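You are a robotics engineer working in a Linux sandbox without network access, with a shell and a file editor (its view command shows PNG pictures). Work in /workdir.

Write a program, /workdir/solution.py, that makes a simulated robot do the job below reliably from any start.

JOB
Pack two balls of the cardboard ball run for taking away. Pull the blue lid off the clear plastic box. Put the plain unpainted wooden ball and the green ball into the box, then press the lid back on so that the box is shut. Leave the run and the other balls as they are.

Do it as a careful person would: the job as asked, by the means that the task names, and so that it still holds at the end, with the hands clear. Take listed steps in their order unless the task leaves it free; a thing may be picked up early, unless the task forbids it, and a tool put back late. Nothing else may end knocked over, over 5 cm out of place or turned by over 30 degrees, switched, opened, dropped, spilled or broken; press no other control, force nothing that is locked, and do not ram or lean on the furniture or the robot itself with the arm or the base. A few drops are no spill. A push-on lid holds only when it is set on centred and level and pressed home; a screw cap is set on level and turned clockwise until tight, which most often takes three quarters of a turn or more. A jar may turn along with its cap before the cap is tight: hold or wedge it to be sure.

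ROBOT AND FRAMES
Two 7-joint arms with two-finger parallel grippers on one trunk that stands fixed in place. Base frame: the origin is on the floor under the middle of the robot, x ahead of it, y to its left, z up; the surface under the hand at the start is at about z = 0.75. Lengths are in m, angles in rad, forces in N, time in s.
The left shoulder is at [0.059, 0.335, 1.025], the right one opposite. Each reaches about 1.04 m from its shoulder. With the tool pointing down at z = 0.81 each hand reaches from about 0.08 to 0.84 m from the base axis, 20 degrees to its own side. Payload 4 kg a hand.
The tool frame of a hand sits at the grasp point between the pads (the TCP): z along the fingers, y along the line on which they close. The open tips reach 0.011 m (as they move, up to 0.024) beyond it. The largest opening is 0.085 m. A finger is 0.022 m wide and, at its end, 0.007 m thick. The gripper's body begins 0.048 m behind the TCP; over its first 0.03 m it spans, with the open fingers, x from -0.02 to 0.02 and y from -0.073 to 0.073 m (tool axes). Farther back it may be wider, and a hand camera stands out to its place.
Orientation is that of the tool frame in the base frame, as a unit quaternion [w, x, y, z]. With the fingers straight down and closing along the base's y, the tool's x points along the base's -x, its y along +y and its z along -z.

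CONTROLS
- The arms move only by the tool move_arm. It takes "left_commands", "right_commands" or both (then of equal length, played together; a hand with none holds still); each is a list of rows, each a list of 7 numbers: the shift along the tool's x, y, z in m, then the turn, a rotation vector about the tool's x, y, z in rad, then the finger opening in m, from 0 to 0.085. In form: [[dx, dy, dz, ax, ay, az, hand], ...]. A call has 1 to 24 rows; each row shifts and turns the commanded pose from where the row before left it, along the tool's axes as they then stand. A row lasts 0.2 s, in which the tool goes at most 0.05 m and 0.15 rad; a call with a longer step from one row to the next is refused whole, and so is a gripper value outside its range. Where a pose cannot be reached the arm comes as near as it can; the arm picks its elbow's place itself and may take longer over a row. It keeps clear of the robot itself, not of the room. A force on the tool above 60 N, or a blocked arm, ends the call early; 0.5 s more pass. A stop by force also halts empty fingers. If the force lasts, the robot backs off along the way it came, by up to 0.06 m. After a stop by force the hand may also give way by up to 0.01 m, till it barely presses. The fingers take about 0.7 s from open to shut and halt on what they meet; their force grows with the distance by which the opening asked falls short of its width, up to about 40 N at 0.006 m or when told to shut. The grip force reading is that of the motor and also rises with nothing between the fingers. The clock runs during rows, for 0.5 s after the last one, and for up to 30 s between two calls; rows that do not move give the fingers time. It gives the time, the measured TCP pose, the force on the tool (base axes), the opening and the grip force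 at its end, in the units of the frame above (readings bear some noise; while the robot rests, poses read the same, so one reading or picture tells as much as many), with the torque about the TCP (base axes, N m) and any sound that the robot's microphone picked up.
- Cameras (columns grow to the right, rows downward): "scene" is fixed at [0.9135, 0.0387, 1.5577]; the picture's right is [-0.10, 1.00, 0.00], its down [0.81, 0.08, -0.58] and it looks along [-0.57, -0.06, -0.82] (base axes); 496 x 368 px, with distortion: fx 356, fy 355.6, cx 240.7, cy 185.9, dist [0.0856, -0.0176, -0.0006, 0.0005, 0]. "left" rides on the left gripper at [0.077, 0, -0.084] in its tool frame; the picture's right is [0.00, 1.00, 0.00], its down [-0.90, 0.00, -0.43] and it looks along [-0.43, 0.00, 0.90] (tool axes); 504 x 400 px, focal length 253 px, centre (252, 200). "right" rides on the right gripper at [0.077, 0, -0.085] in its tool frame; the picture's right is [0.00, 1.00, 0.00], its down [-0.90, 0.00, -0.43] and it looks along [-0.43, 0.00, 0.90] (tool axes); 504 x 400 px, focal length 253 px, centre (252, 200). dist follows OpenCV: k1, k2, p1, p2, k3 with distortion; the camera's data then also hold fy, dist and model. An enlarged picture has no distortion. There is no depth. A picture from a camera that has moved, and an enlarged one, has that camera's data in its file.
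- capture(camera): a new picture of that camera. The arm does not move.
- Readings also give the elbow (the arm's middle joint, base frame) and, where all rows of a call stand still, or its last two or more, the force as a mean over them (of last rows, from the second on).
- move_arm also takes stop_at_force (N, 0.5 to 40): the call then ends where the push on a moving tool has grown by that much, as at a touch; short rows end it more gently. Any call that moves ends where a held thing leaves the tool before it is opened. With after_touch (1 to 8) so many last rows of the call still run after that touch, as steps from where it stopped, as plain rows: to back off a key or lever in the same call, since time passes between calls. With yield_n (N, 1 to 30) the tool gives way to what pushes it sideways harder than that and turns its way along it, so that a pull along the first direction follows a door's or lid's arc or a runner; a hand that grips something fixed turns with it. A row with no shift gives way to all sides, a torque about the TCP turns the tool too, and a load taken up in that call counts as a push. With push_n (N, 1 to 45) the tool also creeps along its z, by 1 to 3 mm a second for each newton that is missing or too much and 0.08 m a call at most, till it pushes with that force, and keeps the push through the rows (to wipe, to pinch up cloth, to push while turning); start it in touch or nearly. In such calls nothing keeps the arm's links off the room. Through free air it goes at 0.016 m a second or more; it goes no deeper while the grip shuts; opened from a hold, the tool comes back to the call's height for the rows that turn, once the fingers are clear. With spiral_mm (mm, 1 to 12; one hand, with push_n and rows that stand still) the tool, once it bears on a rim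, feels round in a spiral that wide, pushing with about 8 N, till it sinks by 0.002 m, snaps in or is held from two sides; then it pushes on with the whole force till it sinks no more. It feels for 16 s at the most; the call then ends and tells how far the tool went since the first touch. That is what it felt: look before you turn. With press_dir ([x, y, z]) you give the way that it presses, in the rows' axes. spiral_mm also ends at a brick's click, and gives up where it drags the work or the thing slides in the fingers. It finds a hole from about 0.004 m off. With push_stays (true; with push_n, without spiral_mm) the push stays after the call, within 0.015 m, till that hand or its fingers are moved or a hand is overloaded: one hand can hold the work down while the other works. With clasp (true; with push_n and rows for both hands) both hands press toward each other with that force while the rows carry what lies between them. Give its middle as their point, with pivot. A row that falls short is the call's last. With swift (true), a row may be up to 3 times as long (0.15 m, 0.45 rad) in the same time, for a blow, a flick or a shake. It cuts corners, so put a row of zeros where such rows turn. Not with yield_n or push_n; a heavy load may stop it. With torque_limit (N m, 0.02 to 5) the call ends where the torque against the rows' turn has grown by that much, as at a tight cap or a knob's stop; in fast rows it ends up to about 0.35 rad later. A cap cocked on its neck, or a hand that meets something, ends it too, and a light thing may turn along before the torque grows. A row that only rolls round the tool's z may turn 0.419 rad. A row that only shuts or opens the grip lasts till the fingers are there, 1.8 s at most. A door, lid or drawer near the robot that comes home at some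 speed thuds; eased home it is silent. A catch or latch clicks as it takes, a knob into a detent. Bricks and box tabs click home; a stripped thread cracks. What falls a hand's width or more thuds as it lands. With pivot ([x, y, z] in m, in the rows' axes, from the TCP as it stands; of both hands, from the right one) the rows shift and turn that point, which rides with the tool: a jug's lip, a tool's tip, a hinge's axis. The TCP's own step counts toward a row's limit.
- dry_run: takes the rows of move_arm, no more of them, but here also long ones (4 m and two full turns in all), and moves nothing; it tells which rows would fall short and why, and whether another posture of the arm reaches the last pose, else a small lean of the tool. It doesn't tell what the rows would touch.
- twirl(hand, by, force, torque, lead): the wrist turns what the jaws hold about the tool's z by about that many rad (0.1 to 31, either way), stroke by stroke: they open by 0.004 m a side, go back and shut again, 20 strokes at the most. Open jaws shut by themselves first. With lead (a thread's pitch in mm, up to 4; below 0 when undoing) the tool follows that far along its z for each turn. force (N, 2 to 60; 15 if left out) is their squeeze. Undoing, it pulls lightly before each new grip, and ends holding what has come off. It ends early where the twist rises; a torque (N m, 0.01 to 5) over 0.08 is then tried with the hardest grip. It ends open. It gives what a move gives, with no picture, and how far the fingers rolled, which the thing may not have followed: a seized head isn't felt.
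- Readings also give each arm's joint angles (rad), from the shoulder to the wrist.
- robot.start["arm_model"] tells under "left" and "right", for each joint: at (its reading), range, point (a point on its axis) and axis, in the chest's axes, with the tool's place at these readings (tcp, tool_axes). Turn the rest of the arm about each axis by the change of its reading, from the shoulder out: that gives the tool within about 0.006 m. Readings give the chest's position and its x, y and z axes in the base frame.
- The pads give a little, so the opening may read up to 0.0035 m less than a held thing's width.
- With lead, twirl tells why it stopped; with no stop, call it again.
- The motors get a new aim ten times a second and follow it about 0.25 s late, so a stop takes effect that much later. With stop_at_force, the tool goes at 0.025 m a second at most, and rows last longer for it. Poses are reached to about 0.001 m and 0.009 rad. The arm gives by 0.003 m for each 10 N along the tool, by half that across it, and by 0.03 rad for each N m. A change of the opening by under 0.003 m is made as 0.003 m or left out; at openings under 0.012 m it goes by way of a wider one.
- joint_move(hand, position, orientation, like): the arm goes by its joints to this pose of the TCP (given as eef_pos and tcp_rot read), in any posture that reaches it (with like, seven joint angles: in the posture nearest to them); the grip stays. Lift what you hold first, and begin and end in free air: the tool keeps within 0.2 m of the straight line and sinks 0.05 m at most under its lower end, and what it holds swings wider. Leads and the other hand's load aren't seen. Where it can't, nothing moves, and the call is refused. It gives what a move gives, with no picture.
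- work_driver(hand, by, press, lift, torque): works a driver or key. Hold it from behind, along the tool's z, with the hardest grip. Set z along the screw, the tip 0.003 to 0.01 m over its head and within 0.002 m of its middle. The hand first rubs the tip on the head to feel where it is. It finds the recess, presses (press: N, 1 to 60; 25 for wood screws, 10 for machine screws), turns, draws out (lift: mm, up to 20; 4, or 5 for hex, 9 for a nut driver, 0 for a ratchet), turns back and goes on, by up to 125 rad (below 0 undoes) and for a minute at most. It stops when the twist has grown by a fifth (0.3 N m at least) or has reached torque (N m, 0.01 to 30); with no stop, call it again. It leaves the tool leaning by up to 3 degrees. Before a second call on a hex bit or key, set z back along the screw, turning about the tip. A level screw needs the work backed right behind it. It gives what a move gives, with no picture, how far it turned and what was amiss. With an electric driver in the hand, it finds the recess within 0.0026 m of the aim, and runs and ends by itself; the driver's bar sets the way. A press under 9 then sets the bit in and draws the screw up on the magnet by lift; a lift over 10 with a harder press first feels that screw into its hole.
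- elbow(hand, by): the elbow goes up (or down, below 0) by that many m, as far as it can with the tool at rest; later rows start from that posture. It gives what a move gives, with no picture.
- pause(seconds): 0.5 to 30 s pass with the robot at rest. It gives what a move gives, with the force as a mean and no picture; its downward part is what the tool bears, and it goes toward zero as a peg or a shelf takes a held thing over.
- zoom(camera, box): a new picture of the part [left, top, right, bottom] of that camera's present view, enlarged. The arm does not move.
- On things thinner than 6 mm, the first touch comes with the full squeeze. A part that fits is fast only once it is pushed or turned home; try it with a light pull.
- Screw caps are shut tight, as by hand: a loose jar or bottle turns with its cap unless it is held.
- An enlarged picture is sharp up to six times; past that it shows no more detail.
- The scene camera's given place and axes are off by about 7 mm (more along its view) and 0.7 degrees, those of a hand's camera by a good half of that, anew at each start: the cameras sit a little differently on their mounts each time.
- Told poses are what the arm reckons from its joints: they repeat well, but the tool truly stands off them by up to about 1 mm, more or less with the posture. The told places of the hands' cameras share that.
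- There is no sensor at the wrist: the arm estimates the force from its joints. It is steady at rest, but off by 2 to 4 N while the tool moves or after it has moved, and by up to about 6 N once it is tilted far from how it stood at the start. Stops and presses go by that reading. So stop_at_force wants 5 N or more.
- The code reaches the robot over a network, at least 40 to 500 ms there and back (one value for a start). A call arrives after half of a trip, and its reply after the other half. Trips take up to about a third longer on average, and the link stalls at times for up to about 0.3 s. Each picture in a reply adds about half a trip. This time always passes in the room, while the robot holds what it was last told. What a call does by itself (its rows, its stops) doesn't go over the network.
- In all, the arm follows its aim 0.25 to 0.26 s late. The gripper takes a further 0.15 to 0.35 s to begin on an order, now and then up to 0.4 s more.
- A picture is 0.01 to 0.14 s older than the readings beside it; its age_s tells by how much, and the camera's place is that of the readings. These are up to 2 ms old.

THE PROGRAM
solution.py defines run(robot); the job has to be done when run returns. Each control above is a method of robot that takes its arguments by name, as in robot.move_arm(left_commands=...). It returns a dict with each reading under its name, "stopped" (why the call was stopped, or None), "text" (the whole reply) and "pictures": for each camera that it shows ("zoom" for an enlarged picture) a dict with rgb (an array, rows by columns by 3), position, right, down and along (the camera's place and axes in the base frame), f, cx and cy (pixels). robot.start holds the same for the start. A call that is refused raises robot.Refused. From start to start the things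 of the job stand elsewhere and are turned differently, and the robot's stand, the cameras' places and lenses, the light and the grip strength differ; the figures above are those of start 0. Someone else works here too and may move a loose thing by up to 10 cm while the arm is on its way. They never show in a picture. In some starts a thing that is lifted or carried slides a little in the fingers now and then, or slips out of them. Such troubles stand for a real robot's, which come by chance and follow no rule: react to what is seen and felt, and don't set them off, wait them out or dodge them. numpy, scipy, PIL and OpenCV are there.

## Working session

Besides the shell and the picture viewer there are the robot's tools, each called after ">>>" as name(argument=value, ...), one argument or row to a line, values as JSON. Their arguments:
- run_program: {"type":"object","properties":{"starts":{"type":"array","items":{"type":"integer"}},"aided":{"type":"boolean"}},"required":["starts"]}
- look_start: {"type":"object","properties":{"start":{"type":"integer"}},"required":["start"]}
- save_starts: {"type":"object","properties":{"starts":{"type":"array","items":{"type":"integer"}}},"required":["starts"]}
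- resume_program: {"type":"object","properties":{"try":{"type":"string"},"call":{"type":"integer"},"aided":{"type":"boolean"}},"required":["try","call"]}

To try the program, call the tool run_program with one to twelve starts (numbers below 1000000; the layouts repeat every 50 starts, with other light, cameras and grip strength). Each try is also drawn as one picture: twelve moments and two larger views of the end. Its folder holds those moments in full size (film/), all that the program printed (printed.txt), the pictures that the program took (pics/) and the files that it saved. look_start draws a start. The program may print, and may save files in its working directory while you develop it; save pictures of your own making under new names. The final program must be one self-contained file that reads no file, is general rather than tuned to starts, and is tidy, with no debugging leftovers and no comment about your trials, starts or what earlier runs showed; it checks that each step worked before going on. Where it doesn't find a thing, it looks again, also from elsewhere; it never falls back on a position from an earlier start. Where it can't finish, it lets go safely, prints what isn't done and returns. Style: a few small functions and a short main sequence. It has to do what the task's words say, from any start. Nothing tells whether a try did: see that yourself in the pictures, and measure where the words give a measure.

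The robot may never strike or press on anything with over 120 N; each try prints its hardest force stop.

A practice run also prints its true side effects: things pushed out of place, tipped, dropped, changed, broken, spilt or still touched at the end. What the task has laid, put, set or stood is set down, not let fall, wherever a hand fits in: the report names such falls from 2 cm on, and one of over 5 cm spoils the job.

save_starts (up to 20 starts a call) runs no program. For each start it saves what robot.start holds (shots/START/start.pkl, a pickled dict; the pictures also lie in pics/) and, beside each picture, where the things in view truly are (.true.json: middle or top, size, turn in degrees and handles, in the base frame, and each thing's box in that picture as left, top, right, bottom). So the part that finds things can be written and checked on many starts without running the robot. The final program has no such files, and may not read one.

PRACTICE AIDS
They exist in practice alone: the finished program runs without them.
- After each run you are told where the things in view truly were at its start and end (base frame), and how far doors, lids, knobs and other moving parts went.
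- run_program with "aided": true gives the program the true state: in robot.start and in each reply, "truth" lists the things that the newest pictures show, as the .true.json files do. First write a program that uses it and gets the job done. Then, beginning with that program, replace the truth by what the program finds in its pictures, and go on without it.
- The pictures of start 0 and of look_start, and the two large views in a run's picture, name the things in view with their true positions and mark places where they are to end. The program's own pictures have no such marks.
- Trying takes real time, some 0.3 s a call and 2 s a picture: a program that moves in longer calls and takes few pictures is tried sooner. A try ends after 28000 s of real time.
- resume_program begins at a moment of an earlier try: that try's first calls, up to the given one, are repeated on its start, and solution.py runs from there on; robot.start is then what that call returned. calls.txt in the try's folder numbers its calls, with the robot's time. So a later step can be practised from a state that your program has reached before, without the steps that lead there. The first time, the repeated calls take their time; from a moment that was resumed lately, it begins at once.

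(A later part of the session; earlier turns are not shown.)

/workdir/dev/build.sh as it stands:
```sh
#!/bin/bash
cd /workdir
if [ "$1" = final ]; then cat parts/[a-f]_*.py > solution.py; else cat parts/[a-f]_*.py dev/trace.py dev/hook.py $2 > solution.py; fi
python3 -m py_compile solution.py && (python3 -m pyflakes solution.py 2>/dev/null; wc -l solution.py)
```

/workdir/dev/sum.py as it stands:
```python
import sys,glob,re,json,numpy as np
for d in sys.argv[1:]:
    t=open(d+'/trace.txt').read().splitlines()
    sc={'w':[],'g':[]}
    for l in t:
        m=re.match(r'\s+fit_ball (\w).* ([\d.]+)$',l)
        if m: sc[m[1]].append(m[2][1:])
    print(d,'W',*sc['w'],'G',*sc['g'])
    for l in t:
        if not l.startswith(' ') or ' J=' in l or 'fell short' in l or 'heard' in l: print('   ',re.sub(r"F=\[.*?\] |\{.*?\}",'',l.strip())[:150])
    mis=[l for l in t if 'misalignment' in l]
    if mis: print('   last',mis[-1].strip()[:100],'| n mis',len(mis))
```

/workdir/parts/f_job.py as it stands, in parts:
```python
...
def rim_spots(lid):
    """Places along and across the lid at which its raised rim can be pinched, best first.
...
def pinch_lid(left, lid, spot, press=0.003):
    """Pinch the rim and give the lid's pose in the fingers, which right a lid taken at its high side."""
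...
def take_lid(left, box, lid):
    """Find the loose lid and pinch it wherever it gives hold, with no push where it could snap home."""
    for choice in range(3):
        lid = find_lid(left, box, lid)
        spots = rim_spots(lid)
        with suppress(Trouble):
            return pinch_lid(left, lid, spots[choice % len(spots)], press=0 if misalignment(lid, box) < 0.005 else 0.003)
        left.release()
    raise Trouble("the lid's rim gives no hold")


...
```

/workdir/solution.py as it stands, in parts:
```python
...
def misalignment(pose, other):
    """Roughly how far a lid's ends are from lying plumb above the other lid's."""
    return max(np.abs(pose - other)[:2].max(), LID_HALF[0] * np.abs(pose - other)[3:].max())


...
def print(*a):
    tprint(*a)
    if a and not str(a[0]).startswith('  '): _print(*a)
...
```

>>> run_program(
  starts=[69,73,100,103,107,111,115,118,120,126],
)

```text
start 69: the program ran to its end; ended at 224 s after 147 calls; force stops 0; side effects: none; picture: runs/048_start69/film.png
truly, at the start (base frame, m): stock box middle [0.5, -0.05, 0.78], turned -90.0 degrees; wooden ball middle [0.774, 0.057, 0.778], turned -90.0 degrees; green ball middle [0.625, -0.001, 0.759], turned -110.0 degrees; lid middle [0.5, -0.05, 0.809], turned -90.0 degrees; craft stick middle [0.545, -0.45, 0.751], turned -78.0 degrees; left arrow key middle [0.711, 0.303, 0.854], slid to -0.0 (shut 0.0, open 0.002); up arrow key middle [0.723, 0.286, 0.854], slid to -0.0 (shut 0.0, open 0.002); space key middle [0.675, 0.354, 0.854], slid to -0.0 (shut 0.0, open 0.002); down arrow key middle [0.735, 0.269, 0.854], slid to -0.0 (shut 0.0, open 0.002); right arrow key middle [0.746, 0.252, 0.854], slid to -0.0 (shut 0.0, open 0.002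); alt key middle [0.639, 0.406, 0.854], slid to -0.0 (shut 0.0, open 0.002); carrying handle middle [0.677, 0.292, 0.793], turned to 0.0 degrees (shut 0.0, open 90.0); comma key middle [0.721, 0.328, 0.854], slid to -0.0 (shut 0.0, open 0.002); M key middle [0.711, 0.342, 0.854], slid to -0.0 (shut 0.0, open 0.002); full stop key middle [0.73, 0.315, 0.854], slid to -0.0 (shut 0.0, open 0.002); N key middle [0.702, 0.356, 0.854], slid to -0.0 (shut 0.0, open 0.002)
truly, at the end (base frame, m): stock box middle [0.501, -0.049, 0.78], turned -90.0 degrees; wooden ball middle [0.501, -0.021, 0.763], turned -99.0 degrees; green ball middle [0.5, -0.061, 0.763], turned -89.0 degrees; lid middle [0.501, -0.049, 0.809], turned -90.0 degrees; craft stick middle [0.545, -0.45, 0.751], turned -78.0 degrees; cardboard ball run middle [0.858, -0.17, 0.855], turned -90.0 degrees; blue ball middle [0.608, -0.545, 0.769], turned 90.0 degrees; ball dish middle [0.595, -0.55, 0.768], turned -90.0 degrees; yellow ball middle [0.582, -0.556, 0.769], turned -90.0 degrees; right arrow key middle [0.746, 0.252, 0.854], slid to -0.0 (shut 0.0, open 0.002); down arrow key middle [0.735, 0.269, 0.854], slid to -0.0 (shut 0.0, open 0.002); red ball middle [0.6, -0.563, 0.769], turned 90.0 degrees; up arrow key middle [0.723, 0.286, 0.854], slid to -0.0 (shut 0.0, open 0.002); left arrow key middle [0.711, 0.303, 0.854], slid to -0.0 (shut 0.0, open 0.002); carrying handle middle [0.677, 0.292, 0.793], turned to 0.0 degrees (shut 0.0, open 90.0); right shift key middle [0.758, 0.275, 0.854], slid to -0.0 (shut 0.0, open 0.002)
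truly, parts that move: left arrow key slides from 0 (shut) to 2 (open) mm: -0 at the start, -0 to -0 on the way, -0 at the end; up arrow key slides from 0 (shut) to 2 (open) mm: -0 at the start, -0 to -0 on the way, -0 at the end; space key slides from 0 (shut) to 2 (open) mm: -0 at the start, -0 to -0 on the way, -0 at the end; down arrow key slides from 0 (shut) to 2 (open) mm: -0 at the start, -0 to -0 on the way, -0 at the end; right arrow key slides from 0 (shut) to 2 (open) mm: -0 at the start, -0 to -0 on the way, -0 at the end; alt key slides from 0 (shut) to 2 (open) mm: -0 at the start, -0 to -0 on the way, -0 at the end; carrying handle turns from 0 (shut) to 90 (open) degrees: 0 at the start, 0 to 0 on the way, 0 at the end; comma key slides from 0 (shut) to 2 (open) mm: -0 at the start, -0 to -0 on the way, -0 at the end
Both balls are in the box and it is shut.

start 73: the program ran to its end; ended at 278 s after 153 calls; force stops 0; side effects: none; picture: runs/048_start73/film.png
truly, at the start (base frame, m): stock box middle [0.45, -0.05, 0.78], turned -90.0 degrees; wooden ball middle [0.724, 0.057, 0.778], turned -90.0 degrees; green ball middle [0.468, 0.327, 0.759], turned 119.0 degrees; lid middle [0.45, -0.05, 0.809], turned -90.0 degrees; alt key middle [0.589, 0.406, 0.854], slid to -0.0 (shut 0.0, open 0.002); space key middle [0.625, 0.354, 0.854], slid to -0.0 (shut 0.0, open 0.002); fn key middle [0.577, 0.423, 0.854], slid to -0.0 (shut 0.0, open 0.002); ctrl key middle [0.565, 0.44, 0.854], slid to -0.0 (shut 0.0, open 0.002); left arrow key middle [0.661, 0.303, 0.854], slid to -0.0 (shut 0.0, open 0.002); C key middle [0.623, 0.396, 0.854], slid to -0.0 (shut 0.0, open 0.002); V key middle [0.633, 0.383, 0.854],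 slid to -0.0 (shut 0.0, open 0.002); X key middle [0.613, 0.41, 0.854], slid to -0.0 (shut 0.0, open 0.002); B key middle [0.642, 0.369, 0.854], slid to -0.0 (shut 0.0, open 0.002); Z key middle [0.604, 0.424, 0.854], slid to -0.0 (shut 0.0, open 0.002); up arrow key middle [0.673, 0.286, 0.854], slid to -0.0 (shut 0.0, open 0.002); N key middle [0.652, 0.356, 0.854], slid to -0.0 (shut 0.0, open 0.002)
truly, at the end (base frame, m): stock box middle [0.449, -0.049, 0.78], turned -90.0 degrees; wooden ball middle [0.45, -0.022, 0.763], turned -85.0 degrees; green ball middle [0.452, -0.062, 0.763], turned 110.0 degrees; lid middle [0.449, -0.049, 0.809], turned -90.0 degrees; craft stick middle [0.495, -0.45, 0.751], turned -78.0 degrees; cardboard ball run middle [0.807, -0.169, 0.855], turned -90.0 degrees; blue ball middle [0.558, -0.545, 0.769], turned 90.0 degrees; ball dish middle [0.545, -0.55, 0.768], turned -90.0 degrees; yellow ball middle [0.532, -0.556, 0.769], turned -90.0 degrees; right arrow key middle [0.696, 0.252, 0.854], slid to -0.0 (shut 0.0, open 0.002); down arrow key middle [0.685, 0.269, 0.854], slid to -0.0 (shut 0.0, open 0.002); red ball middle [0.55, -0.563, 0.769], turned 90.0 degrees; up arrow key middle [0.673, 0.286, 0.854], slid to -0.0 (shut 0.0, open 0.002); left arrow key middle [0.661, 0.303, 0.854], slid to -0.0 (shut 0.0, open 0.002); carrying handle middle [0.627, 0.292, 0.793], turned to 0.0 degrees (shut 0.0, open 90.0); right shift key middle [0.708, 0.275, 0.854], slid to -0.0 (shut 0.0, open 0.002)
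truly, parts that move: alt key slides from 0 (shut) to 2 (open) mm: -0 at the start, -0 to -0 on the way, -0 at the end; space key slides from 0 (shut) to 2 (open) mm: -0 at the start, -0 to -0 on the way, -0 at the end; fn key slides from 0 (shut) to 2 (open) mm: -0 at the start, -0 to -0 on the way, -0 at the end; ctrl key slides from 0 (shut) to 2 (open) mm: -0 at the start, -0 to -0 on the way, -0 at the end; left arrow key slides from 0 (shut) to 2 (open) mm: -0 at the start, -0 to -0 on the way, -0 at the end; C key slides from 0 (shut) to 2 (open) mm: -0 at the start, -0 to -0 on the way, -0 at the end; V key slides from 0 (shut) to 2 (open) mm: -0 at the start, -0 to -0 on the way, -0 at the end; X key slides from 0 (shut) to 2 (open) mm: -0 at the start, -0 to -0 on the way, -0 at the end
Both balls are in the box and it is shut.

start 100: the program ran to its end; ended at 261 s after 150 calls; force stops 0; side effects: none; picture: runs/048_start100/film.png
truly, at the start (base frame, m): stock box middle [0.45, -0.1, 0.78], turned -90.0 degrees; wooden ball middle [0.724, 0.007, 0.778], turned -90.0 degrees; green ball middle [0.465, 0.065, 0.759], turned -75.0 degrees; lid middle [0.45, -0.1, 0.809], turned -90.0 degrees; left arrow key middle [0.661, 0.253, 0.854], slid to -0.0 (shut 0.0, open 0.002); up arrow key middle [0.673, 0.236, 0.854], slid to -0.0 (shut 0.0, open 0.002); space key middle [0.625, 0.304, 0.854], slid to -0.0 (shut 0.0, open 0.002); down arrow key middle [0.685, 0.219, 0.854], slid to -0.0 (shut 0.0, open 0.002); right arrow key middle [0.696, 0.202, 0.854], slid to -0.0 (shut 0.0, open 0.002); alt key middle [0.589, 0.356, 0.854], slid to -0.0 (shut 0.0, open 0.002); comma key middle [0.671, 0.278, 0.854], slid to -0.0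 (shut 0.0, open 0.002); M key middle [0.661, 0.292, 0.854], slid to -0.0 (shut 0.0, open 0.002); full stop key middle [0.68, 0.265, 0.854], slid to -0.0 (shut 0.0, open 0.002); N key middle [0.652, 0.306, 0.854], slid to -0.0 (shut 0.0, open 0.002); slash key middle [0.69, 0.251, 0.854], slid to -0.0 (shut 0.0, open 0.002); B key middle [0.642, 0.319, 0.854], slid to -0.0 (shut 0.0, open 0.002)
truly, at the end (base frame, m): stock box middle [0.45, -0.1, 0.78], turned -90.0 degrees; wooden ball middle [0.451, -0.072, 0.763], turned -86.0 degrees; green ball middle [0.449, -0.112, 0.763], turned -51.0 degrees; lid middle [0.45, -0.1, 0.809], turned -90.0 degrees; cardboard ball run middle [0.808, -0.22, 0.855], turned -90.0 degrees; left arrow key middle [0.661, 0.253, 0.854], slid to -0.0 (shut 0.0, open 0.002); carrying handle middle [0.627, 0.242, 0.793], turned to 0.0 degrees (shut 0.0, open 90.0); right shift key middle [0.708, 0.225, 0.854], slid to -0.0 (shut 0.0, open 0.002)
truly, parts that move: left arrow key slides from 0 (shut) to 2 (open) mm: -0 at the start, -0 to -0 on the way, -0 at the end; up arrow key slides from 0 (shut) to 2 (open) mm: -0 at the start, -0 to -0 on the way, -0 at the end; space key slides from 0 (shut) to 2 (open) mm: -0 at the start, -0 to -0 on the way, -0 at the end; down arrow key slides from 0 (shut) to 2 (open) mm: -0 at the start, -0 to -0 on the way, -0 at the end; right arrow key slides from 0 (shut) to 2 (open) mm: -0 at the start, -0 to -0 on the way, -0 at the end; alt key slides from 0 (shut) to 2 (open) mm: -0 at the start, -0 to -0 on the way, -0 at the end; comma key slides from 0 (shut) to 2 (open) mm: -0 at the start, -0 to -0 on the way, -0 at the end; M key slides from 0 (shut) to 2 (open) mm: -0 at the start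, -0 to -0 on the way, -0 at the end
Both balls are in the box and it is shut.

start 103: the program ran to its end; ended at 246 s after 171 calls; force stops 0; side effects: none; picture: runs/048_start103/film.png
truly, at the start (base frame, m): stock box middle [0.45, -0.1, 0.78], turned -90.0 degrees; wooden ball middle [0.724, 0.007, 0.778], turned -90.0 degrees; green ball middle [0.581, 0.002, 0.759], turned -89.0 degrees; lid middle [0.45, -0.1, 0.809], turned -90.0 degrees; space key middle [0.625, 0.304, 0.854], slid to -0.0 (shut 0.0, open 0.002); left arrow key middle [0.661, 0.253, 0.854], slid to -0.0 (shut 0.0, open 0.002); alt key middle [0.589, 0.356, 0.854], slid to -0.0 (shut 0.0, open 0.002); up arrow key middle [0.673, 0.236, 0.854], slid to -0.0 (shut 0.0, open 0.002); fn key middle [0.577, 0.373, 0.854], slid to -0.0 (shut 0.0, open 0.002); down arrow key middle [0.685, 0.219, 0.854], slid to -0.0 (shut 0.0, open 0.002); B key middle [0.642, 0.319, 0.854], slid to -0.0 (shut 0.0, open 0.002); N key middle [0.652, 0.306, 0.854], slid to -0.0 (shut 0.0, open 0.002); V key middle [0.633, 0.333, 0.854], slid to -0.0 (shut 0.0, open 0.002); M key middle [0.661, 0.292, 0.854], slid to -0.0 (shut 0.0, open 0.002); ctrl key middle [0.565, 0.39, 0.854], slid to -0.0 (shut 0.0, open 0.002); C key middle [0.623, 0.346, 0.854], slid to -0.0 (shut 0.0, open 0.002)
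truly, at the end (base frame, m): stock box middle [0.45, -0.1, 0.78], turned -90.0 degrees; wooden ball middle [0.451, -0.071, 0.763], turned -82.0 degrees; green ball middle [0.451, -0.11, 0.763], turned -67.0 degrees; lid middle [0.45, -0.1, 0.809], turned -90.0 degrees; craft stick middle [0.495, -0.5, 0.751], turned -78.0 degrees; cardboard ball run middle [0.808, -0.22, 0.855], turned -90.0 degrees; blue ball middle [0.558, -0.595, 0.769], turned 90.0 degrees; right arrow key middle [0.696, 0.202, 0.854], slid to -0.0 (shut 0.0, open 0.002); ball dish middle [0.545, -0.6, 0.768], turned -90.0 degrees; yellow ball middle [0.532, -0.606, 0.769], turned -90.0 degrees; down arrow key middle [0.685, 0.219, 0.854], slid to -0.0 (shut 0.0, open 0.002); red ball middle [0.55, -0.613, 0.769], turned 90.0 degrees; up arrow key middle [0.673, 0.236, 0.854], slid to -0.0 (shut 0.0, open 0.002); left arrow key middle [0.661, 0.253, 0.854], slid to -0.0 (shut 0.0, open 0.002); carrying handle middle [0.627, 0.242, 0.793], turned to 0.0 degrees (shut 0.0, open 90.0); right shift key middle [0.708, 0.225, 0.854], slid to -0.0 (shut 0.0, open 0.002)
truly, parts that move: space key slides from 0 (shut) to 2 (open) mm: -0 at the start, -0 to -0 on the way, -0 at the end; left arrow key slides from 0 (shut) to 2 (open) mm: -0 at the start, -0 to -0 on the way, -0 at the end; alt key slides from 0 (shut) to 2 (open) mm: -0 at the start, -0 to -0 on the way, -0 at the end; up arrow key slides from 0 (shut) to 2 (open) mm: -0 at the start, -0 to -0 on the way, -0 at the end; fn key slides from 0 (shut) to 2 (open) mm: -0 at the start, -0 to -0 on the way, -0 at the end; down arrow key slides from 0 (shut) to 2 (open) mm: -0 at the start, -0 to -0 on the way, -0 at the end; B key slides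 from 0 (shut) to 2 (open) mm: -0 at the start, -0 to -0 on the way, -0 at the end; N key slides from 0 (shut) to 2 (open) mm: -0 at the start, -0 to -0 on the way, -0 at the end
Both balls are in the box and it is shut.

start 107: the program ran to its end; ended at 237 s after 154 calls; force stops 0; side effects: none; picture: runs/048_start107/film.png
truly, at the start (base frame, m): stock box middle [0.45, -0.1, 0.78], turned -90.0 degrees; wooden ball middle [0.724, 0.007, 0.778], turned -90.0 degrees; green ball middle [0.479, 0.054, 0.759], turned -106.0 degrees; space key middle [0.625, 0.304, 0.854], slid to -0.0 (shut 0.0, open 0.002); lid middle [0.45, -0.1, 0.809], turned -90.0 degrees; alt key middle [0.589, 0.356, 0.854], slid to -0.0 (shut 0.0, open 0.002); left arrow key middle [0.661, 0.253, 0.854], slid to -0.0 (shut 0.0, open 0.002); fn key middle [0.577, 0.373, 0.854], slid to -0.0 (shut 0.0, open 0.002); up arrow key middle [0.673, 0.236, 0.854], slid to -0.0 (shut 0.0, open 0.002); ctrl key middle [0.565, 0.39, 0.854], slid to -0.0 (shut 0.0, open 0.002); B key middle [0.642, 0.319, 0.854], slid to -0.0 (shut 0.0, open 0.002); down arrow key middle [0.685, 0.219, 0.854], slid to -0.0 (shut 0.0, open 0.002); V key middle [0.633, 0.333, 0.854], slid to -0.0 (shut 0.0, open 0.002); N key middle [0.652, 0.306, 0.854], slid to -0.0 (shut 0.0, open 0.002); C key middle [0.623, 0.346, 0.854], slid to -0.0 (shut 0.0, open 0.002); M key middle [0.661, 0.292, 0.854], slid to -0.0 (shut 0.0, open 0.002)
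truly, at the end (base frame, m): stock box middle [0.45, -0.1, 0.78], turned -90.0 degrees; wooden ball middle [0.45, -0.072, 0.763], turned -88.0 degrees; green ball middle [0.45, -0.111, 0.763], turned -82.0 degrees; lid middle [0.45, -0.1, 0.809], turned -90.0 degrees; craft stick middle [0.495, -0.5, 0.751], turned -78.0 degrees; cardboard ball run middle [0.808, -0.22, 0.855], turned -90.0 degrees; ball dish middle [0.545, -0.6, 0.768], turned -90.0 degrees; right arrow key middle [0.696, 0.202, 0.854], slid to -0.0 (shut 0.0, open 0.002); down arrow key middle [0.685, 0.219, 0.854], slid to -0.0 (shut 0.0, open 0.002); up arrow key middle [0.673, 0.236, 0.854], slid to -0.0 (shut 0.0, open 0.002); left arrow key middle [0.661, 0.253, 0.854], slid to -0.0 (shut 0.0, open 0.002); carrying handle middle [0.627, 0.242, 0.793], turned to 0.0 degrees (shut 0.0, open 90.0); right shift key middle [0.708, 0.225, 0.854], slid to -0.0 (shut 0.0, open 0.002)
truly, parts that move: space key slides from 0 (shut) to 2 (open) mm: -0 at the start, -0 to -0 on the way, -0 at the end; alt key slides from 0 (shut) to 2 (open) mm: -0 at the start, -0 to -0 on the way, -0 at the end; left arrow key slides from 0 (shut) to 2 (open) mm: -0 at the start, -0 to -0 on the way, -0 at the end; fn key slides from 0 (shut) to 2 (open) mm: -0 at the start, -0 to -0 on the way, -0 at the end; up arrow key slides from 0 (shut) to 2 (open) mm: -0 at the start, -0 to -0 on the way, -0 at the end; ctrl key slides from 0 (shut) to 2 (open) mm: -0 at the start, -0 to -0 on the way, -0 at the end; B key slides from 0 (shut) to 2 (open) mm: -0 at the start, -0 to -0 on the way, -0 at the end; down arrow key slides from 0 (shut) to 2 (open) mm: -0 at the start, -0 to -0 on the way, -0 at the end
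Both balls are in the box and it is shut.

start 111: the program ran to its end; ended at 255 s after 145 calls; force stops 0; side effects: none; picture: runs/048_start111/film.png
truly, at the start (base frame, m): stock box middle [0.45, -0.15, 0.78], turned -90.0 degrees; wooden ball middle [0.724, -0.043, 0.778], turned -90.0 degrees; green ball middle [0.464, 0.065, 0.759], turned 41.0 degrees; left arrow key middle [0.661, 0.203, 0.854], slid to -0.0 (shut 0.0, open 0.002); up arrow key middle [0.673, 0.186, 0.854], slid to -0.0 (shut 0.0, open 0.002); space key middle [0.625, 0.254, 0.854], slid to -0.0 (shut 0.0, open 0.002); down arrow key middle [0.684, 0.169, 0.854], slid to -0.0 (shut 0.0, open 0.002); lid middle [0.45, -0.15, 0.809], turned -90.0 degrees; right arrow key middle [0.696, 0.152, 0.854], slid to -0.0 (shut 0.0, open 0.002); carrying handle middle [0.627, 0.192, 0.793], turned to 0.0 degrees (shut 0.0, open 90.0); comma key middle [0.671, 0.228, 0.854], slid to -0.0 (shut 0.0, open 0.002); M key middle [0.661, 0.242, 0.854], slid to -0.0 (shut 0.0, open 0.002); alt key middle [0.589, 0.306, 0.854], slid to -0.0 (shut 0.0, open 0.002); full stop key middle [0.68, 0.215, 0.854], slid to -0.0 (shut 0.0, open 0.002); N key middle [0.652, 0.256, 0.854], slid to -0.0 (shut 0.0, open 0.002); slash key middle [0.69, 0.201, 0.854], slid to -0.0 (shut 0.0, open 0.002)
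truly, at the end (base frame, m): stock box middle [0.45, -0.149, 0.78], turned -90.0 degrees; wooden ball middle [0.452, -0.122, 0.763], turned -90.0 degrees; green ball middle [0.45, -0.161, 0.763], turned 64.0 degrees; lid middle [0.45, -0.149, 0.809], turned -90.0 degrees; cardboard ball run middle [0.808, -0.27, 0.855], turned -90.0 degrees; right arrow key middle [0.696, 0.152, 0.854], slid to -0.0 (shut 0.0, open 0.002); down arrow key middle [0.684, 0.169, 0.854], slid to -0.0 (shut 0.0, open 0.002); up arrow key middle [0.673, 0.186, 0.854], slid to -0.0 (shut 0.0, open 0.002); left arrow key middle [0.661, 0.203, 0.854], slid to -0.0 (shut 0.0, open 0.002); carrying handle middle [0.627, 0.192, 0.793], turned to 0.0 degrees (shut 0.0, open 90.0); right shift key middle [0.708, 0.175, 0.854], slid to -0.0 (shut 0.0, open 0.002); slash key middle [0.69, 0.201, 0.854], slid to -0.0 (shut 0.0, open 0.002)
truly, parts that move: left arrow key slides from 0 (shut) to 2 (open) mm: -0 at the start, -0 to -0 on the way, -0 at the end; up arrow key slides from 0 (shut) to 2 (open) mm: -0 at the start, -0 to -0 on the way, -0 at the end; space key slides from 0 (shut) to 2 (open) mm: -0 at the start, -0 to -0 on the way, -0 at the end; down arrow key slides from 0 (shut) to 2 (open) mm: -0 at the start, -0 to -0 on the way, -0 at the end; right arrow key slides from 0 (shut) to 2 (open) mm: -0 at the start, -0 to -0 on the way, -0 at the end; carrying handle turns from 0 (shut) to 90 (open) degrees: 0 at the start, 0 to 0 on the way, 0 at the end; comma key slides from 0 (shut) to 2 (open) mm: -0 at the start, -0 to -0 on the way, -0 at the end; M key slides from 0 (shut) to 2 (open) mm: -0 at the start, -0 to -0 on the way, -0 at the end
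Both balls are in the box and it is shut.

start 115: the program ran to its end; ended at 245 s after 151 calls; force stops 0; side effects: none; picture: runs/048_start115/film.png
truly, at the start (base frame, m): stock box middle [0.5, -0.1, 0.78], turned -90.0 degrees; wooden ball middle [0.774, 0.007, 0.778], turned -90.0 degrees; green ball middle [0.582, -0.061, 0.759], turned 86.0 degrees; lid middle [0.5, -0.1, 0.809], turned -90.0 degrees; left arrow key middle [0.711, 0.253, 0.854], slid to -0.0 (shut 0.0, open 0.002); space key middle [0.675, 0.304, 0.854], slid to -0.0 (shut 0.0, open 0.002); up arrow key middle [0.723, 0.236, 0.854], slid to -0.0 (shut 0.0, open 0.002); down arrow key middle [0.735, 0.219, 0.854], slid to -0.0 (shut 0.0, open 0.002); right arrow key middle [0.746, 0.202, 0.854], slid to -0.0 (shut 0.0, open 0.002); carrying handle middle [0.677, 0.242, 0.793], turned to 0.0 degrees (shut 0.0, open 90.0); alt key middle [0.639, 0.356, 0.854], slid to -0.0 (shut 0.0, open 0.002); full stop key middle [0.73, 0.265, 0.854], slid to -0.0 (shut 0.0, open 0.002); craft stick middle [0.545, -0.5, 0.751], turned -78.0 degrees; fn key middle [0.627, 0.373, 0.854], slid to -0.0 (shut 0.0, open 0.002); slash key middle [0.74, 0.251, 0.854], slid to -0.0 (shut 0.0, open 0.002); right shift key middle [0.758, 0.225, 0.854], slid to -0.0 (shut 0.0, open 0.002)
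truly, at the end (base frame, m): stock box middle [0.501, -0.099, 0.78], turned -90.0 degrees; wooden ball middle [0.503, -0.072, 0.763], turned -106.0 degrees; green ball middle [0.502, -0.11, 0.763], turned 99.0 degrees; lid middle [0.501, -0.099, 0.809], turned -90.0 degrees; craft stick middle [0.545, -0.5, 0.751], turned -78.0 degrees; cardboard ball run middle [0.858, -0.221, 0.855], turned -90.0 degrees; blue ball middle [0.608, -0.595, 0.769], turned 90.0 degrees; ball dish middle [0.595, -0.6, 0.768], turned -90.0 degrees; yellow ball middle [0.582, -0.606, 0.769], turned -90.0 degrees; right arrow key middle [0.746, 0.202, 0.854], slid to -0.0 (shut 0.0, open 0.002); down arrow key middle [0.735, 0.219, 0.854], slid to -0.0 (shut 0.0, open 0.002); red ball middle [0.6, -0.613, 0.769], turned 90.0 degrees; up arrow key middle [0.723, 0.236, 0.854], slid to -0.0 (shut 0.0, open 0.002); left arrow key middle [0.711, 0.253, 0.854], slid to -0.0 (shut 0.0, open 0.002); carrying handle middle [0.677, 0.242, 0.793], turned to 0.0 degrees (shut 0.0, open 90.0); right shift key middle [0.758, 0.225, 0.854], slid to -0.0 (shut 0.0, open 0.002)
truly, parts that move: left arrow key slides from 0 (shut) to 2 (open) mm: -0 at the start, -0 to -0 on the way, -0 at the end; space key slides from 0 (shut) to 2 (open) mm: -0 at the start, -0 to -0 on the way, -0 at the end; up arrow key slides from 0 (shut) to 2 (open) mm: -0 at the start, -0 to -0 on the way, -0 at the end; down arrow key slides from 0 (shut) to 2 (open) mm: -0 at the start, -0 to -0 on the way, -0 at the end; right arrow key slides from 0 (shut) to 2 (open) mm: -0 at the start, -0 to -0 on the way, -0 at the end; carrying handle turns from 0 (shut) to 90 (open) degrees: 0 at the start, 0 to 0 on the way, 0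 at the end; alt key slides from 0 (shut) to 2 (open) mm: -0 at the start, -0 to -0 on the way, -0 at the end; full stop key slides from 0 (shut) to 2 (open) mm: -0 at the start, -0 to -0 on the way, -0 at the end
Both balls are in the box and it is shut.

start 118: the program ran to its end; ended at 257 s after 146 calls; force stops 0; side effects: none; picture: runs/048_start118/film.png
truly, at the start (base frame, m): stock box middle [0.45, -0.1, 0.78], turned -90.0 degrees; wooden ball middle [0.724, 0.008, 0.778], turned -90.0 degrees; green ball middle [0.618, -0.079, 0.759], turned -115.0 degrees; lid middle [0.45, -0.1, 0.809], turned -90.0 degrees; left arrow key middle [0.661, 0.253, 0.854], slid to -0.0 (shut 0.0, open 0.002); up arrow key middle [0.673, 0.236, 0.854], slid to -0.0 (shut 0.0, open 0.002); down arrow key middle [0.684, 0.219, 0.854], slid to -0.0 (shut 0.0, open 0.002); space key middle [0.625, 0.305, 0.854], slid to -0.0 (shut 0.0, open 0.002); right arrow key middle [0.696, 0.202, 0.854], slid to -0.0 (shut 0.0, open 0.002); carrying handle middle [0.627, 0.242, 0.793], turned to 0.0 degrees (shut 0.0, open 90.0); full stop key middle [0.68, 0.265, 0.854], slid to -0.0 (shut 0.0, open 0.002); comma key middle [0.671, 0.278, 0.854], slid to -0.0 (shut 0.0, open 0.002); slash key middle [0.69, 0.251, 0.854], slid to -0.0 (shut 0.0, open 0.002); M key middle [0.661, 0.292, 0.854], slid to -0.0 (shut 0.0, open 0.002); N key middle [0.652, 0.306, 0.854], slid to -0.0 (shut 0.0, open 0.002); right shift key middle [0.708, 0.225, 0.854], slid to -0.0 (shut 0.0, open 0.002)
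truly, at the end (base frame, m): stock box middle [0.45, -0.1, 0.78], turned -90.0 degrees; wooden ball middle [0.449, -0.073, 0.763], turned -87.0 degrees; green ball middle [0.449, -0.112, 0.763], turned -89.0 degrees; lid middle [0.45, -0.1, 0.809], turned -90.0 degrees; cardboard ball run middle [0.807, -0.219, 0.855], turned -90.0 degrees; right arrow key middle [0.696, 0.202, 0.854], slid to -0.0 (shut 0.0, open 0.002); down arrow key middle [0.684, 0.219, 0.854], slid to -0.0 (shut 0.0, open 0.002); up arrow key middle [0.673, 0.236, 0.854], slid to -0.0 (shut 0.0, open 0.002); left arrow key middle [0.661, 0.253, 0.854], slid to -0.0 (shut 0.0, open 0.002); carrying handle middle [0.627, 0.242, 0.793], turned to 0.0 degrees (shut 0.0, open 90.0); right shift key middle [0.708, 0.225, 0.854], slid to -0.0 (shut 0.0, open 0.002)
truly, parts that move: left arrow key slides from 0 (shut) to 2 (open) mm: -0 at the start, -0 to -0 on the way, -0 at the end; up arrow key slides from 0 (shut) to 2 (open) mm: -0 at the start, -0 to -0 on the way, -0 at the end; down arrow key slides from 0 (shut) to 2 (open) mm: -0 at the start, -0 to -0 on the way, -0 at the end; space key slides from 0 (shut) to 2 (open) mm: -0 at the start, -0 to -0 on the way, -0 at the end; right arrow key slides from 0 (shut) to 2 (open) mm: -0 at the start, -0 to -0 on the way, -0 at the end; carrying handle turns from 0 (shut) to 90 (open) degrees: 0 at the start, 0 to 0 on the way, 0 at the end; full stop key slides from 0 (shut) to 2 (open) mm: -0 at the start, -0 to -0 on the way, -0 at the end; comma key slides from 0 (shut) to 2 (open) mm: -0 at the start, -0 to -0 on the way, -0 at the end
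Both balls are in the box and it is shut.

start 120: the program ran to its end; ended at 261 s after 168 calls; force stops 0; side effects: none; picture: runs/048_start120/film.png
truly, at the start (base frame, m): stock box middle [0.45, -0.05, 0.78], turned -90.0 degrees; wooden ball middle [0.724, 0.057, 0.778], turned -90.0 degrees; green ball middle [0.568, 0.048, 0.759], turned 89.0 degrees; left arrow key middle [0.661, 0.303, 0.854], slid to -0.0 (shut 0.0, open 0.002); up arrow key middle [0.673, 0.286, 0.854], slid to -0.0 (shut 0.0, open 0.002); space key middle [0.625, 0.354, 0.854], slid to -0.0 (shut 0.0, open 0.002); down arrow key middle [0.685, 0.269, 0.854], slid to -0.0 (shut 0.0, open 0.002); right arrow key middle [0.696, 0.252, 0.854], slid to -0.0 (shut 0.0, open 0.002); comma key middle [0.671, 0.328, 0.854], slid to -0.0 (shut 0.0, open 0.002); full stop key middle [0.68, 0.315, 0.854], slid to -0.0 (shut 0.0, open 0.002); M key middle [0.661, 0.342, 0.854], slid to -0.0 (shut 0.0, open 0.002); slash key middle [0.69, 0.301, 0.854], slid to -0.0 (shut 0.0, open 0.002); N key middle [0.652, 0.356, 0.854], slid to -0.0 (shut 0.0, open 0.002); B key middle [0.642, 0.369, 0.854], slid to -0.0 (shut 0.0, open 0.002); alt key middle [0.589, 0.406, 0.854], slid to -0.0 (shut 0.0, open 0.002); right shift key middle [0.708, 0.275, 0.854], slid to -0.0 (shut 0.0, open 0.002)
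truly, at the end (base frame, m): stock box middle [0.45, -0.05, 0.78], turned -90.0 degrees; wooden ball middle [0.451, -0.021, 0.763], turned -84.0 degrees; green ball middle [0.449, -0.062, 0.763], turned 109.0 degrees; lid middle [0.45, -0.05, 0.809], turned -90.0 degrees; cardboard ball run middle [0.807, -0.17, 0.855], turned -90.0 degrees; right arrow key middle [0.696, 0.252, 0.854], slid to -0.0 (shut 0.0, open 0.002); down arrow key middle [0.685, 0.269, 0.854], slid to -0.0 (shut 0.0, open 0.002); up arrow key middle [0.673, 0.286, 0.854], slid to -0.0 (shut 0.0, open 0.002); left arrow key middle [0.661, 0.303, 0.854], slid to -0.0 (shut 0.0, open 0.002); carrying handle middle [0.627, 0.292, 0.793], turned to 0.0 degrees (shut 0.0, open 90.0); right shift key middle [0.708, 0.275, 0.854], slid to -0.0 (shut 0.0, open 0.002)
truly, parts that move: left arrow key slides from 0 (shut) to 2 (open) mm: -0 at the start, -0 to -0 on the way, -0 at the end; up arrow key slides from 0 (shut) to 2 (open) mm: -0 at the start, -0 to -0 on the way, -0 at the end; space key slides from 0 (shut) to 2 (open) mm: -0 at the start, -0 to -0 on the way, -0 at the end; down arrow key slides from 0 (shut) to 2 (open) mm: -0 at the start, -0 to -0 on the way, -0 at the end; right arrow key slides from 0 (shut) to 2 (open) mm: -0 at the start, -0 to -0 on the way, -0 at the end; comma key slides from 0 (shut) to 2 (open) mm: -0 at the start, -0 to -0 on the way, -0 at the end; full stop key slides from 0 (shut) to 2 (open) mm: -0 at the start, -0 to -0 on the way, -0 at the end; M key slides from 0 (shut) to 2 (open) mm: -0 at the start, -0 to -0 on the way, -0 at the end
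Try 1: the lid is still fast.
Try 1: the left hand lost what it held.
Both balls are in the box and it is shut.

start 126: the program ran to its end; ended at 243 s after 151 calls; force stops 0; side effects: none; picture: runs/048_start126/film.png
truly, at the start (base frame, m): stock box middle [0.45, -0.15, 0.78], turned -90.0 degrees; wooden ball middle [0.724, -0.043, 0.778], turned -90.0 degrees; green ball middle [0.545, -0.056, 0.759], turned 139.0 degrees; lid middle [0.45, -0.15, 0.809], turned -90.0 degrees; space key middle [0.625, 0.254, 0.854], slid to -0.0 (shut 0.0, open 0.002); left arrow key middle [0.661, 0.203, 0.854], slid to -0.0 (shut 0.0, open 0.002); up arrow key middle [0.673, 0.186, 0.854], slid to -0.0 (shut 0.0, open 0.002); alt key middle [0.589, 0.306, 0.854], slid to -0.0 (shut 0.0, open 0.002); down arrow key middle [0.684, 0.169, 0.854], slid to -0.0 (shut 0.0, open 0.002); fn key middle [0.577, 0.323, 0.854], slid to -0.0 (shut 0.0, open 0.002); N key middle [0.652, 0.256, 0.854], slid to -0.0 (shut 0.0, open 0.002); M key middle [0.661, 0.242, 0.854], slid to -0.0 (shut 0.0, open 0.002); B key middle [0.642, 0.269, 0.854], slid to -0.0 (shut 0.0, open 0.002); right arrow key middle [0.696, 0.152, 0.854], slid to -0.0 (shut 0.0, open 0.002); comma key middle [0.671, 0.228, 0.854], slid to -0.0 (shut 0.0, open 0.002); V key middle [0.633, 0.283, 0.854], slid to -0.0 (shut 0.0, open 0.002)
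truly, at the end (base frame, m): stock box middle [0.45, -0.15, 0.78], turned -90.0 degrees; wooden ball middle [0.452, -0.123, 0.763], turned -88.0 degrees; green ball middle [0.453, -0.161, 0.763], turned 168.0 degrees; lid middle [0.45, -0.15, 0.809], turned -90.0 degrees; craft stick middle [0.495, -0.55, 0.751], turned -78.0 degrees; cardboard ball run middle [0.808, -0.27, 0.855], turned -90.0 degrees; blue ball middle [0.558, -0.645, 0.769], turned 90.0 degrees; right arrow key middle [0.696, 0.152, 0.854], slid to -0.0 (shut 0.0, open 0.002); ball dish middle [0.545, -0.65, 0.768], turned -90.0 degrees; yellow ball middle [0.532, -0.656, 0.769], turned -90.0 degrees; down arrow key middle [0.684, 0.169, 0.854], slid to -0.0 (shut 0.0, open 0.002); red ball middle [0.55, -0.663, 0.769], turned 90.0 degrees; up arrow key middle [0.673, 0.186, 0.854], slid to -0.0 (shut 0.0, open 0.002); left arrow key middle [0.661, 0.203, 0.854], slid to -0.0 (shut 0.0, open 0.002); carrying handle middle [0.627, 0.192, 0.793], turned to 0.0 degrees (shut 0.0, open 90.0); right shift key middle [0.708, 0.175, 0.854], slid to -0.0 (shut 0.0, open 0.002)
truly, parts that move: space key slides from 0 (shut) to 2 (open) mm: -0 at the start, -0 to -0 on the way, -0 at the end; left arrow key slides from 0 (shut) to 2 (open) mm: -0 at the start, -0 to -0 on the way, -0 at the end; up arrow key slides from 0 (shut) to 2 (open) mm: -0 at the start, -0 to -0 on the way, -0 at the end; alt key slides from 0 (shut) to 2 (open) mm: -0 at the start, -0 to -0 on the way, -0 at the end; down arrow key slides from 0 (shut) to 2 (open) mm: -0 at the start, -0 to -0 on the way, -0 at the end; fn key slides from 0 (shut) to 2 (open) mm: -0 at the start, -0 to -0 on the way, -0 at the end; N key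 slides from 0 (shut) to 2 (open) mm: -0 at the start, -0 to -0 on the way, -0 at the end; M key slides from 0 (shut) to 2 (open) mm: -0 at the start, -0 to -0 on the way, -0 at the end
Both balls are in the box and it is shut.
```

```bash
cd /workdir; python3 - <<'E'
p='parts/f_job.py'; s=open(p).read()
s=s.replace('''        spots = rim_spots(lid)
        with suppress(Trouble):
            return pinch_lid(left, lid, spots[choice % len(spots)], press=0 if misalignment(lid, box) < 0.005 else 0.003)
''','''        spots, seated = rim_spots(lid), misalignment(lid, box) < 0.005
        with suppress(Trouble):
            return pinch_lid(left, lid, spots[choice % len(spots)], press=0 if seated else 0.003)
''')
open(p,'w').write(s)
E
dev/build.sh final; python3 - <<'E'
import ast,re,collections
s=open('/workdir/solution.py').read(); t=ast.parse(s)
uses=collections.Counter(n.id for n in ast.walk(t) if isinstance(n,ast.Name) and isinstance(n.ctx,ast.Load))
uses.update(n.attr for n in ast.walk(t) if isinstance(n,ast.Attribute))
defs=[n.name for n in ast.walk(t) if isinstance(n,(ast.FunctionDef,ast.ClassDef))]+[n.id for n in ast.walk(t) if isinstance(n,ast.Name) and isinstance(n.ctx,ast.Store)]+[a.asname or a.name for n in ast.walk(t) if isinstance(n,(ast.Import,ast.ImportFrom)) for a in n.names]
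print('unused',sorted({d for d in defs if not uses[d]}))
print('long',[(i+1,len(l)) for i,l in enumerate(s.splitlines()) if len(l)>118])
print(sorted(((n.end_lineno-n.lineno+1,n.name) for n in ast.walk(t) if isinstance(n,ast.FunctionDef)),reverse=True)[:8])
E
python3 dev/sum.py runs/048_* | grep -v "J=\|heard: pop'\]$\|heard: snap'\]$" | cut -c1-170
```

```text
797 solution.py
unused ['_', '__init__', 'run']
long []
[(24, 'lid_edges'), (22, 'fit_lid'), (21, 'run'), (20, 'take_ball'), (20, 'shut_box'), (18, 'take_lid_off'), (18, 'pack_ball'), (17, 'hold_box')]
runs/048_start100 W .45 .85 .90 .90 G .97 .97 .96
    Both balls are in the box and it is shut.
   last misalignment 0.0003 [-0.0187  0.008   0.0382 -0.6098  0.1716  3.4254] | n mis 8
runs/048_start103 W .50 .82 .83 .91 G .97 .97 .96
    Both balls are in the box and it is shut.
   last misalignment 0.0003 [-0.3214  0.1139  0.0054 -0.2937 -0.7198  2.8498] | n mis 13
runs/048_start107 W .84 .88 .88 G .97 .97 .96
    Both balls are in the box and it is shut.
   last misalignment 0.0001 [-0.0209 -0.0638 -0.0367 -0.5566 -0.2278  0.9176] | n mis 10
runs/048_start111 W .86 .88 .86 G .97 .97 .96
    Both balls are in the box and it is shut.
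   last misalignment 0.0004 [-0.2675  0.3518 -0.0651  0.0625 -0.185   2.5401] | n mis 9
runs/048_start115 W .84 .89 .91 G .70 .67 .97 .97 .96
    Both balls are in the box and it is shut.
   last misalignment 0.0003 [-0.1043  0.3214  0.0373  0.4343  0.117  -3.7984] | n mis 8
runs/048_start118 W .82 .89 .91 G .97 .97 .96
    Both balls are in the box and it is shut.
   last misalignment 0.0001 [-0.0142  0.0777  0.0442 -0.4366  0.4784  0.9485] | n mis 9
runs/048_start120 W .83 .90 .92 G .97 .97 .96
    Try 1: the lid is still fast.
    Try 1: the left hand lost what it held.
    Both balls are in the box and it is shut.
   last misalignment 0.0002 [ 0.1881 -0.0423 -0.0525  0.0385  0.3152  1.2028] | n mis 11
runs/048_start126 W .47 .46 .87 .91 .87 G .97 .97 .96
    Both balls are in the box and it is shut.
   last misalignment 0.0001 [-0.0284  0.0153 -0.0586  0.0265  0.0466 -1.6661] | n mis 9
runs/048_start69 W .83 .85 .87 G .97 .97 .96
    Both balls are in the box and it is shut.
   last misalignment 0.0001 [ 0.015   0.111  -0.0565  0.2104 -0.0717  1.1707] | n mis 10
runs/048_start73 W .79 .86 .91 G .98 .97 .96
    Both balls are in the box and it is shut.
   last misalignment 0.0002 [-0.0348  0.024  -0.0545  0.1774  0.1514 -1.986 ] | n mis 9
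```

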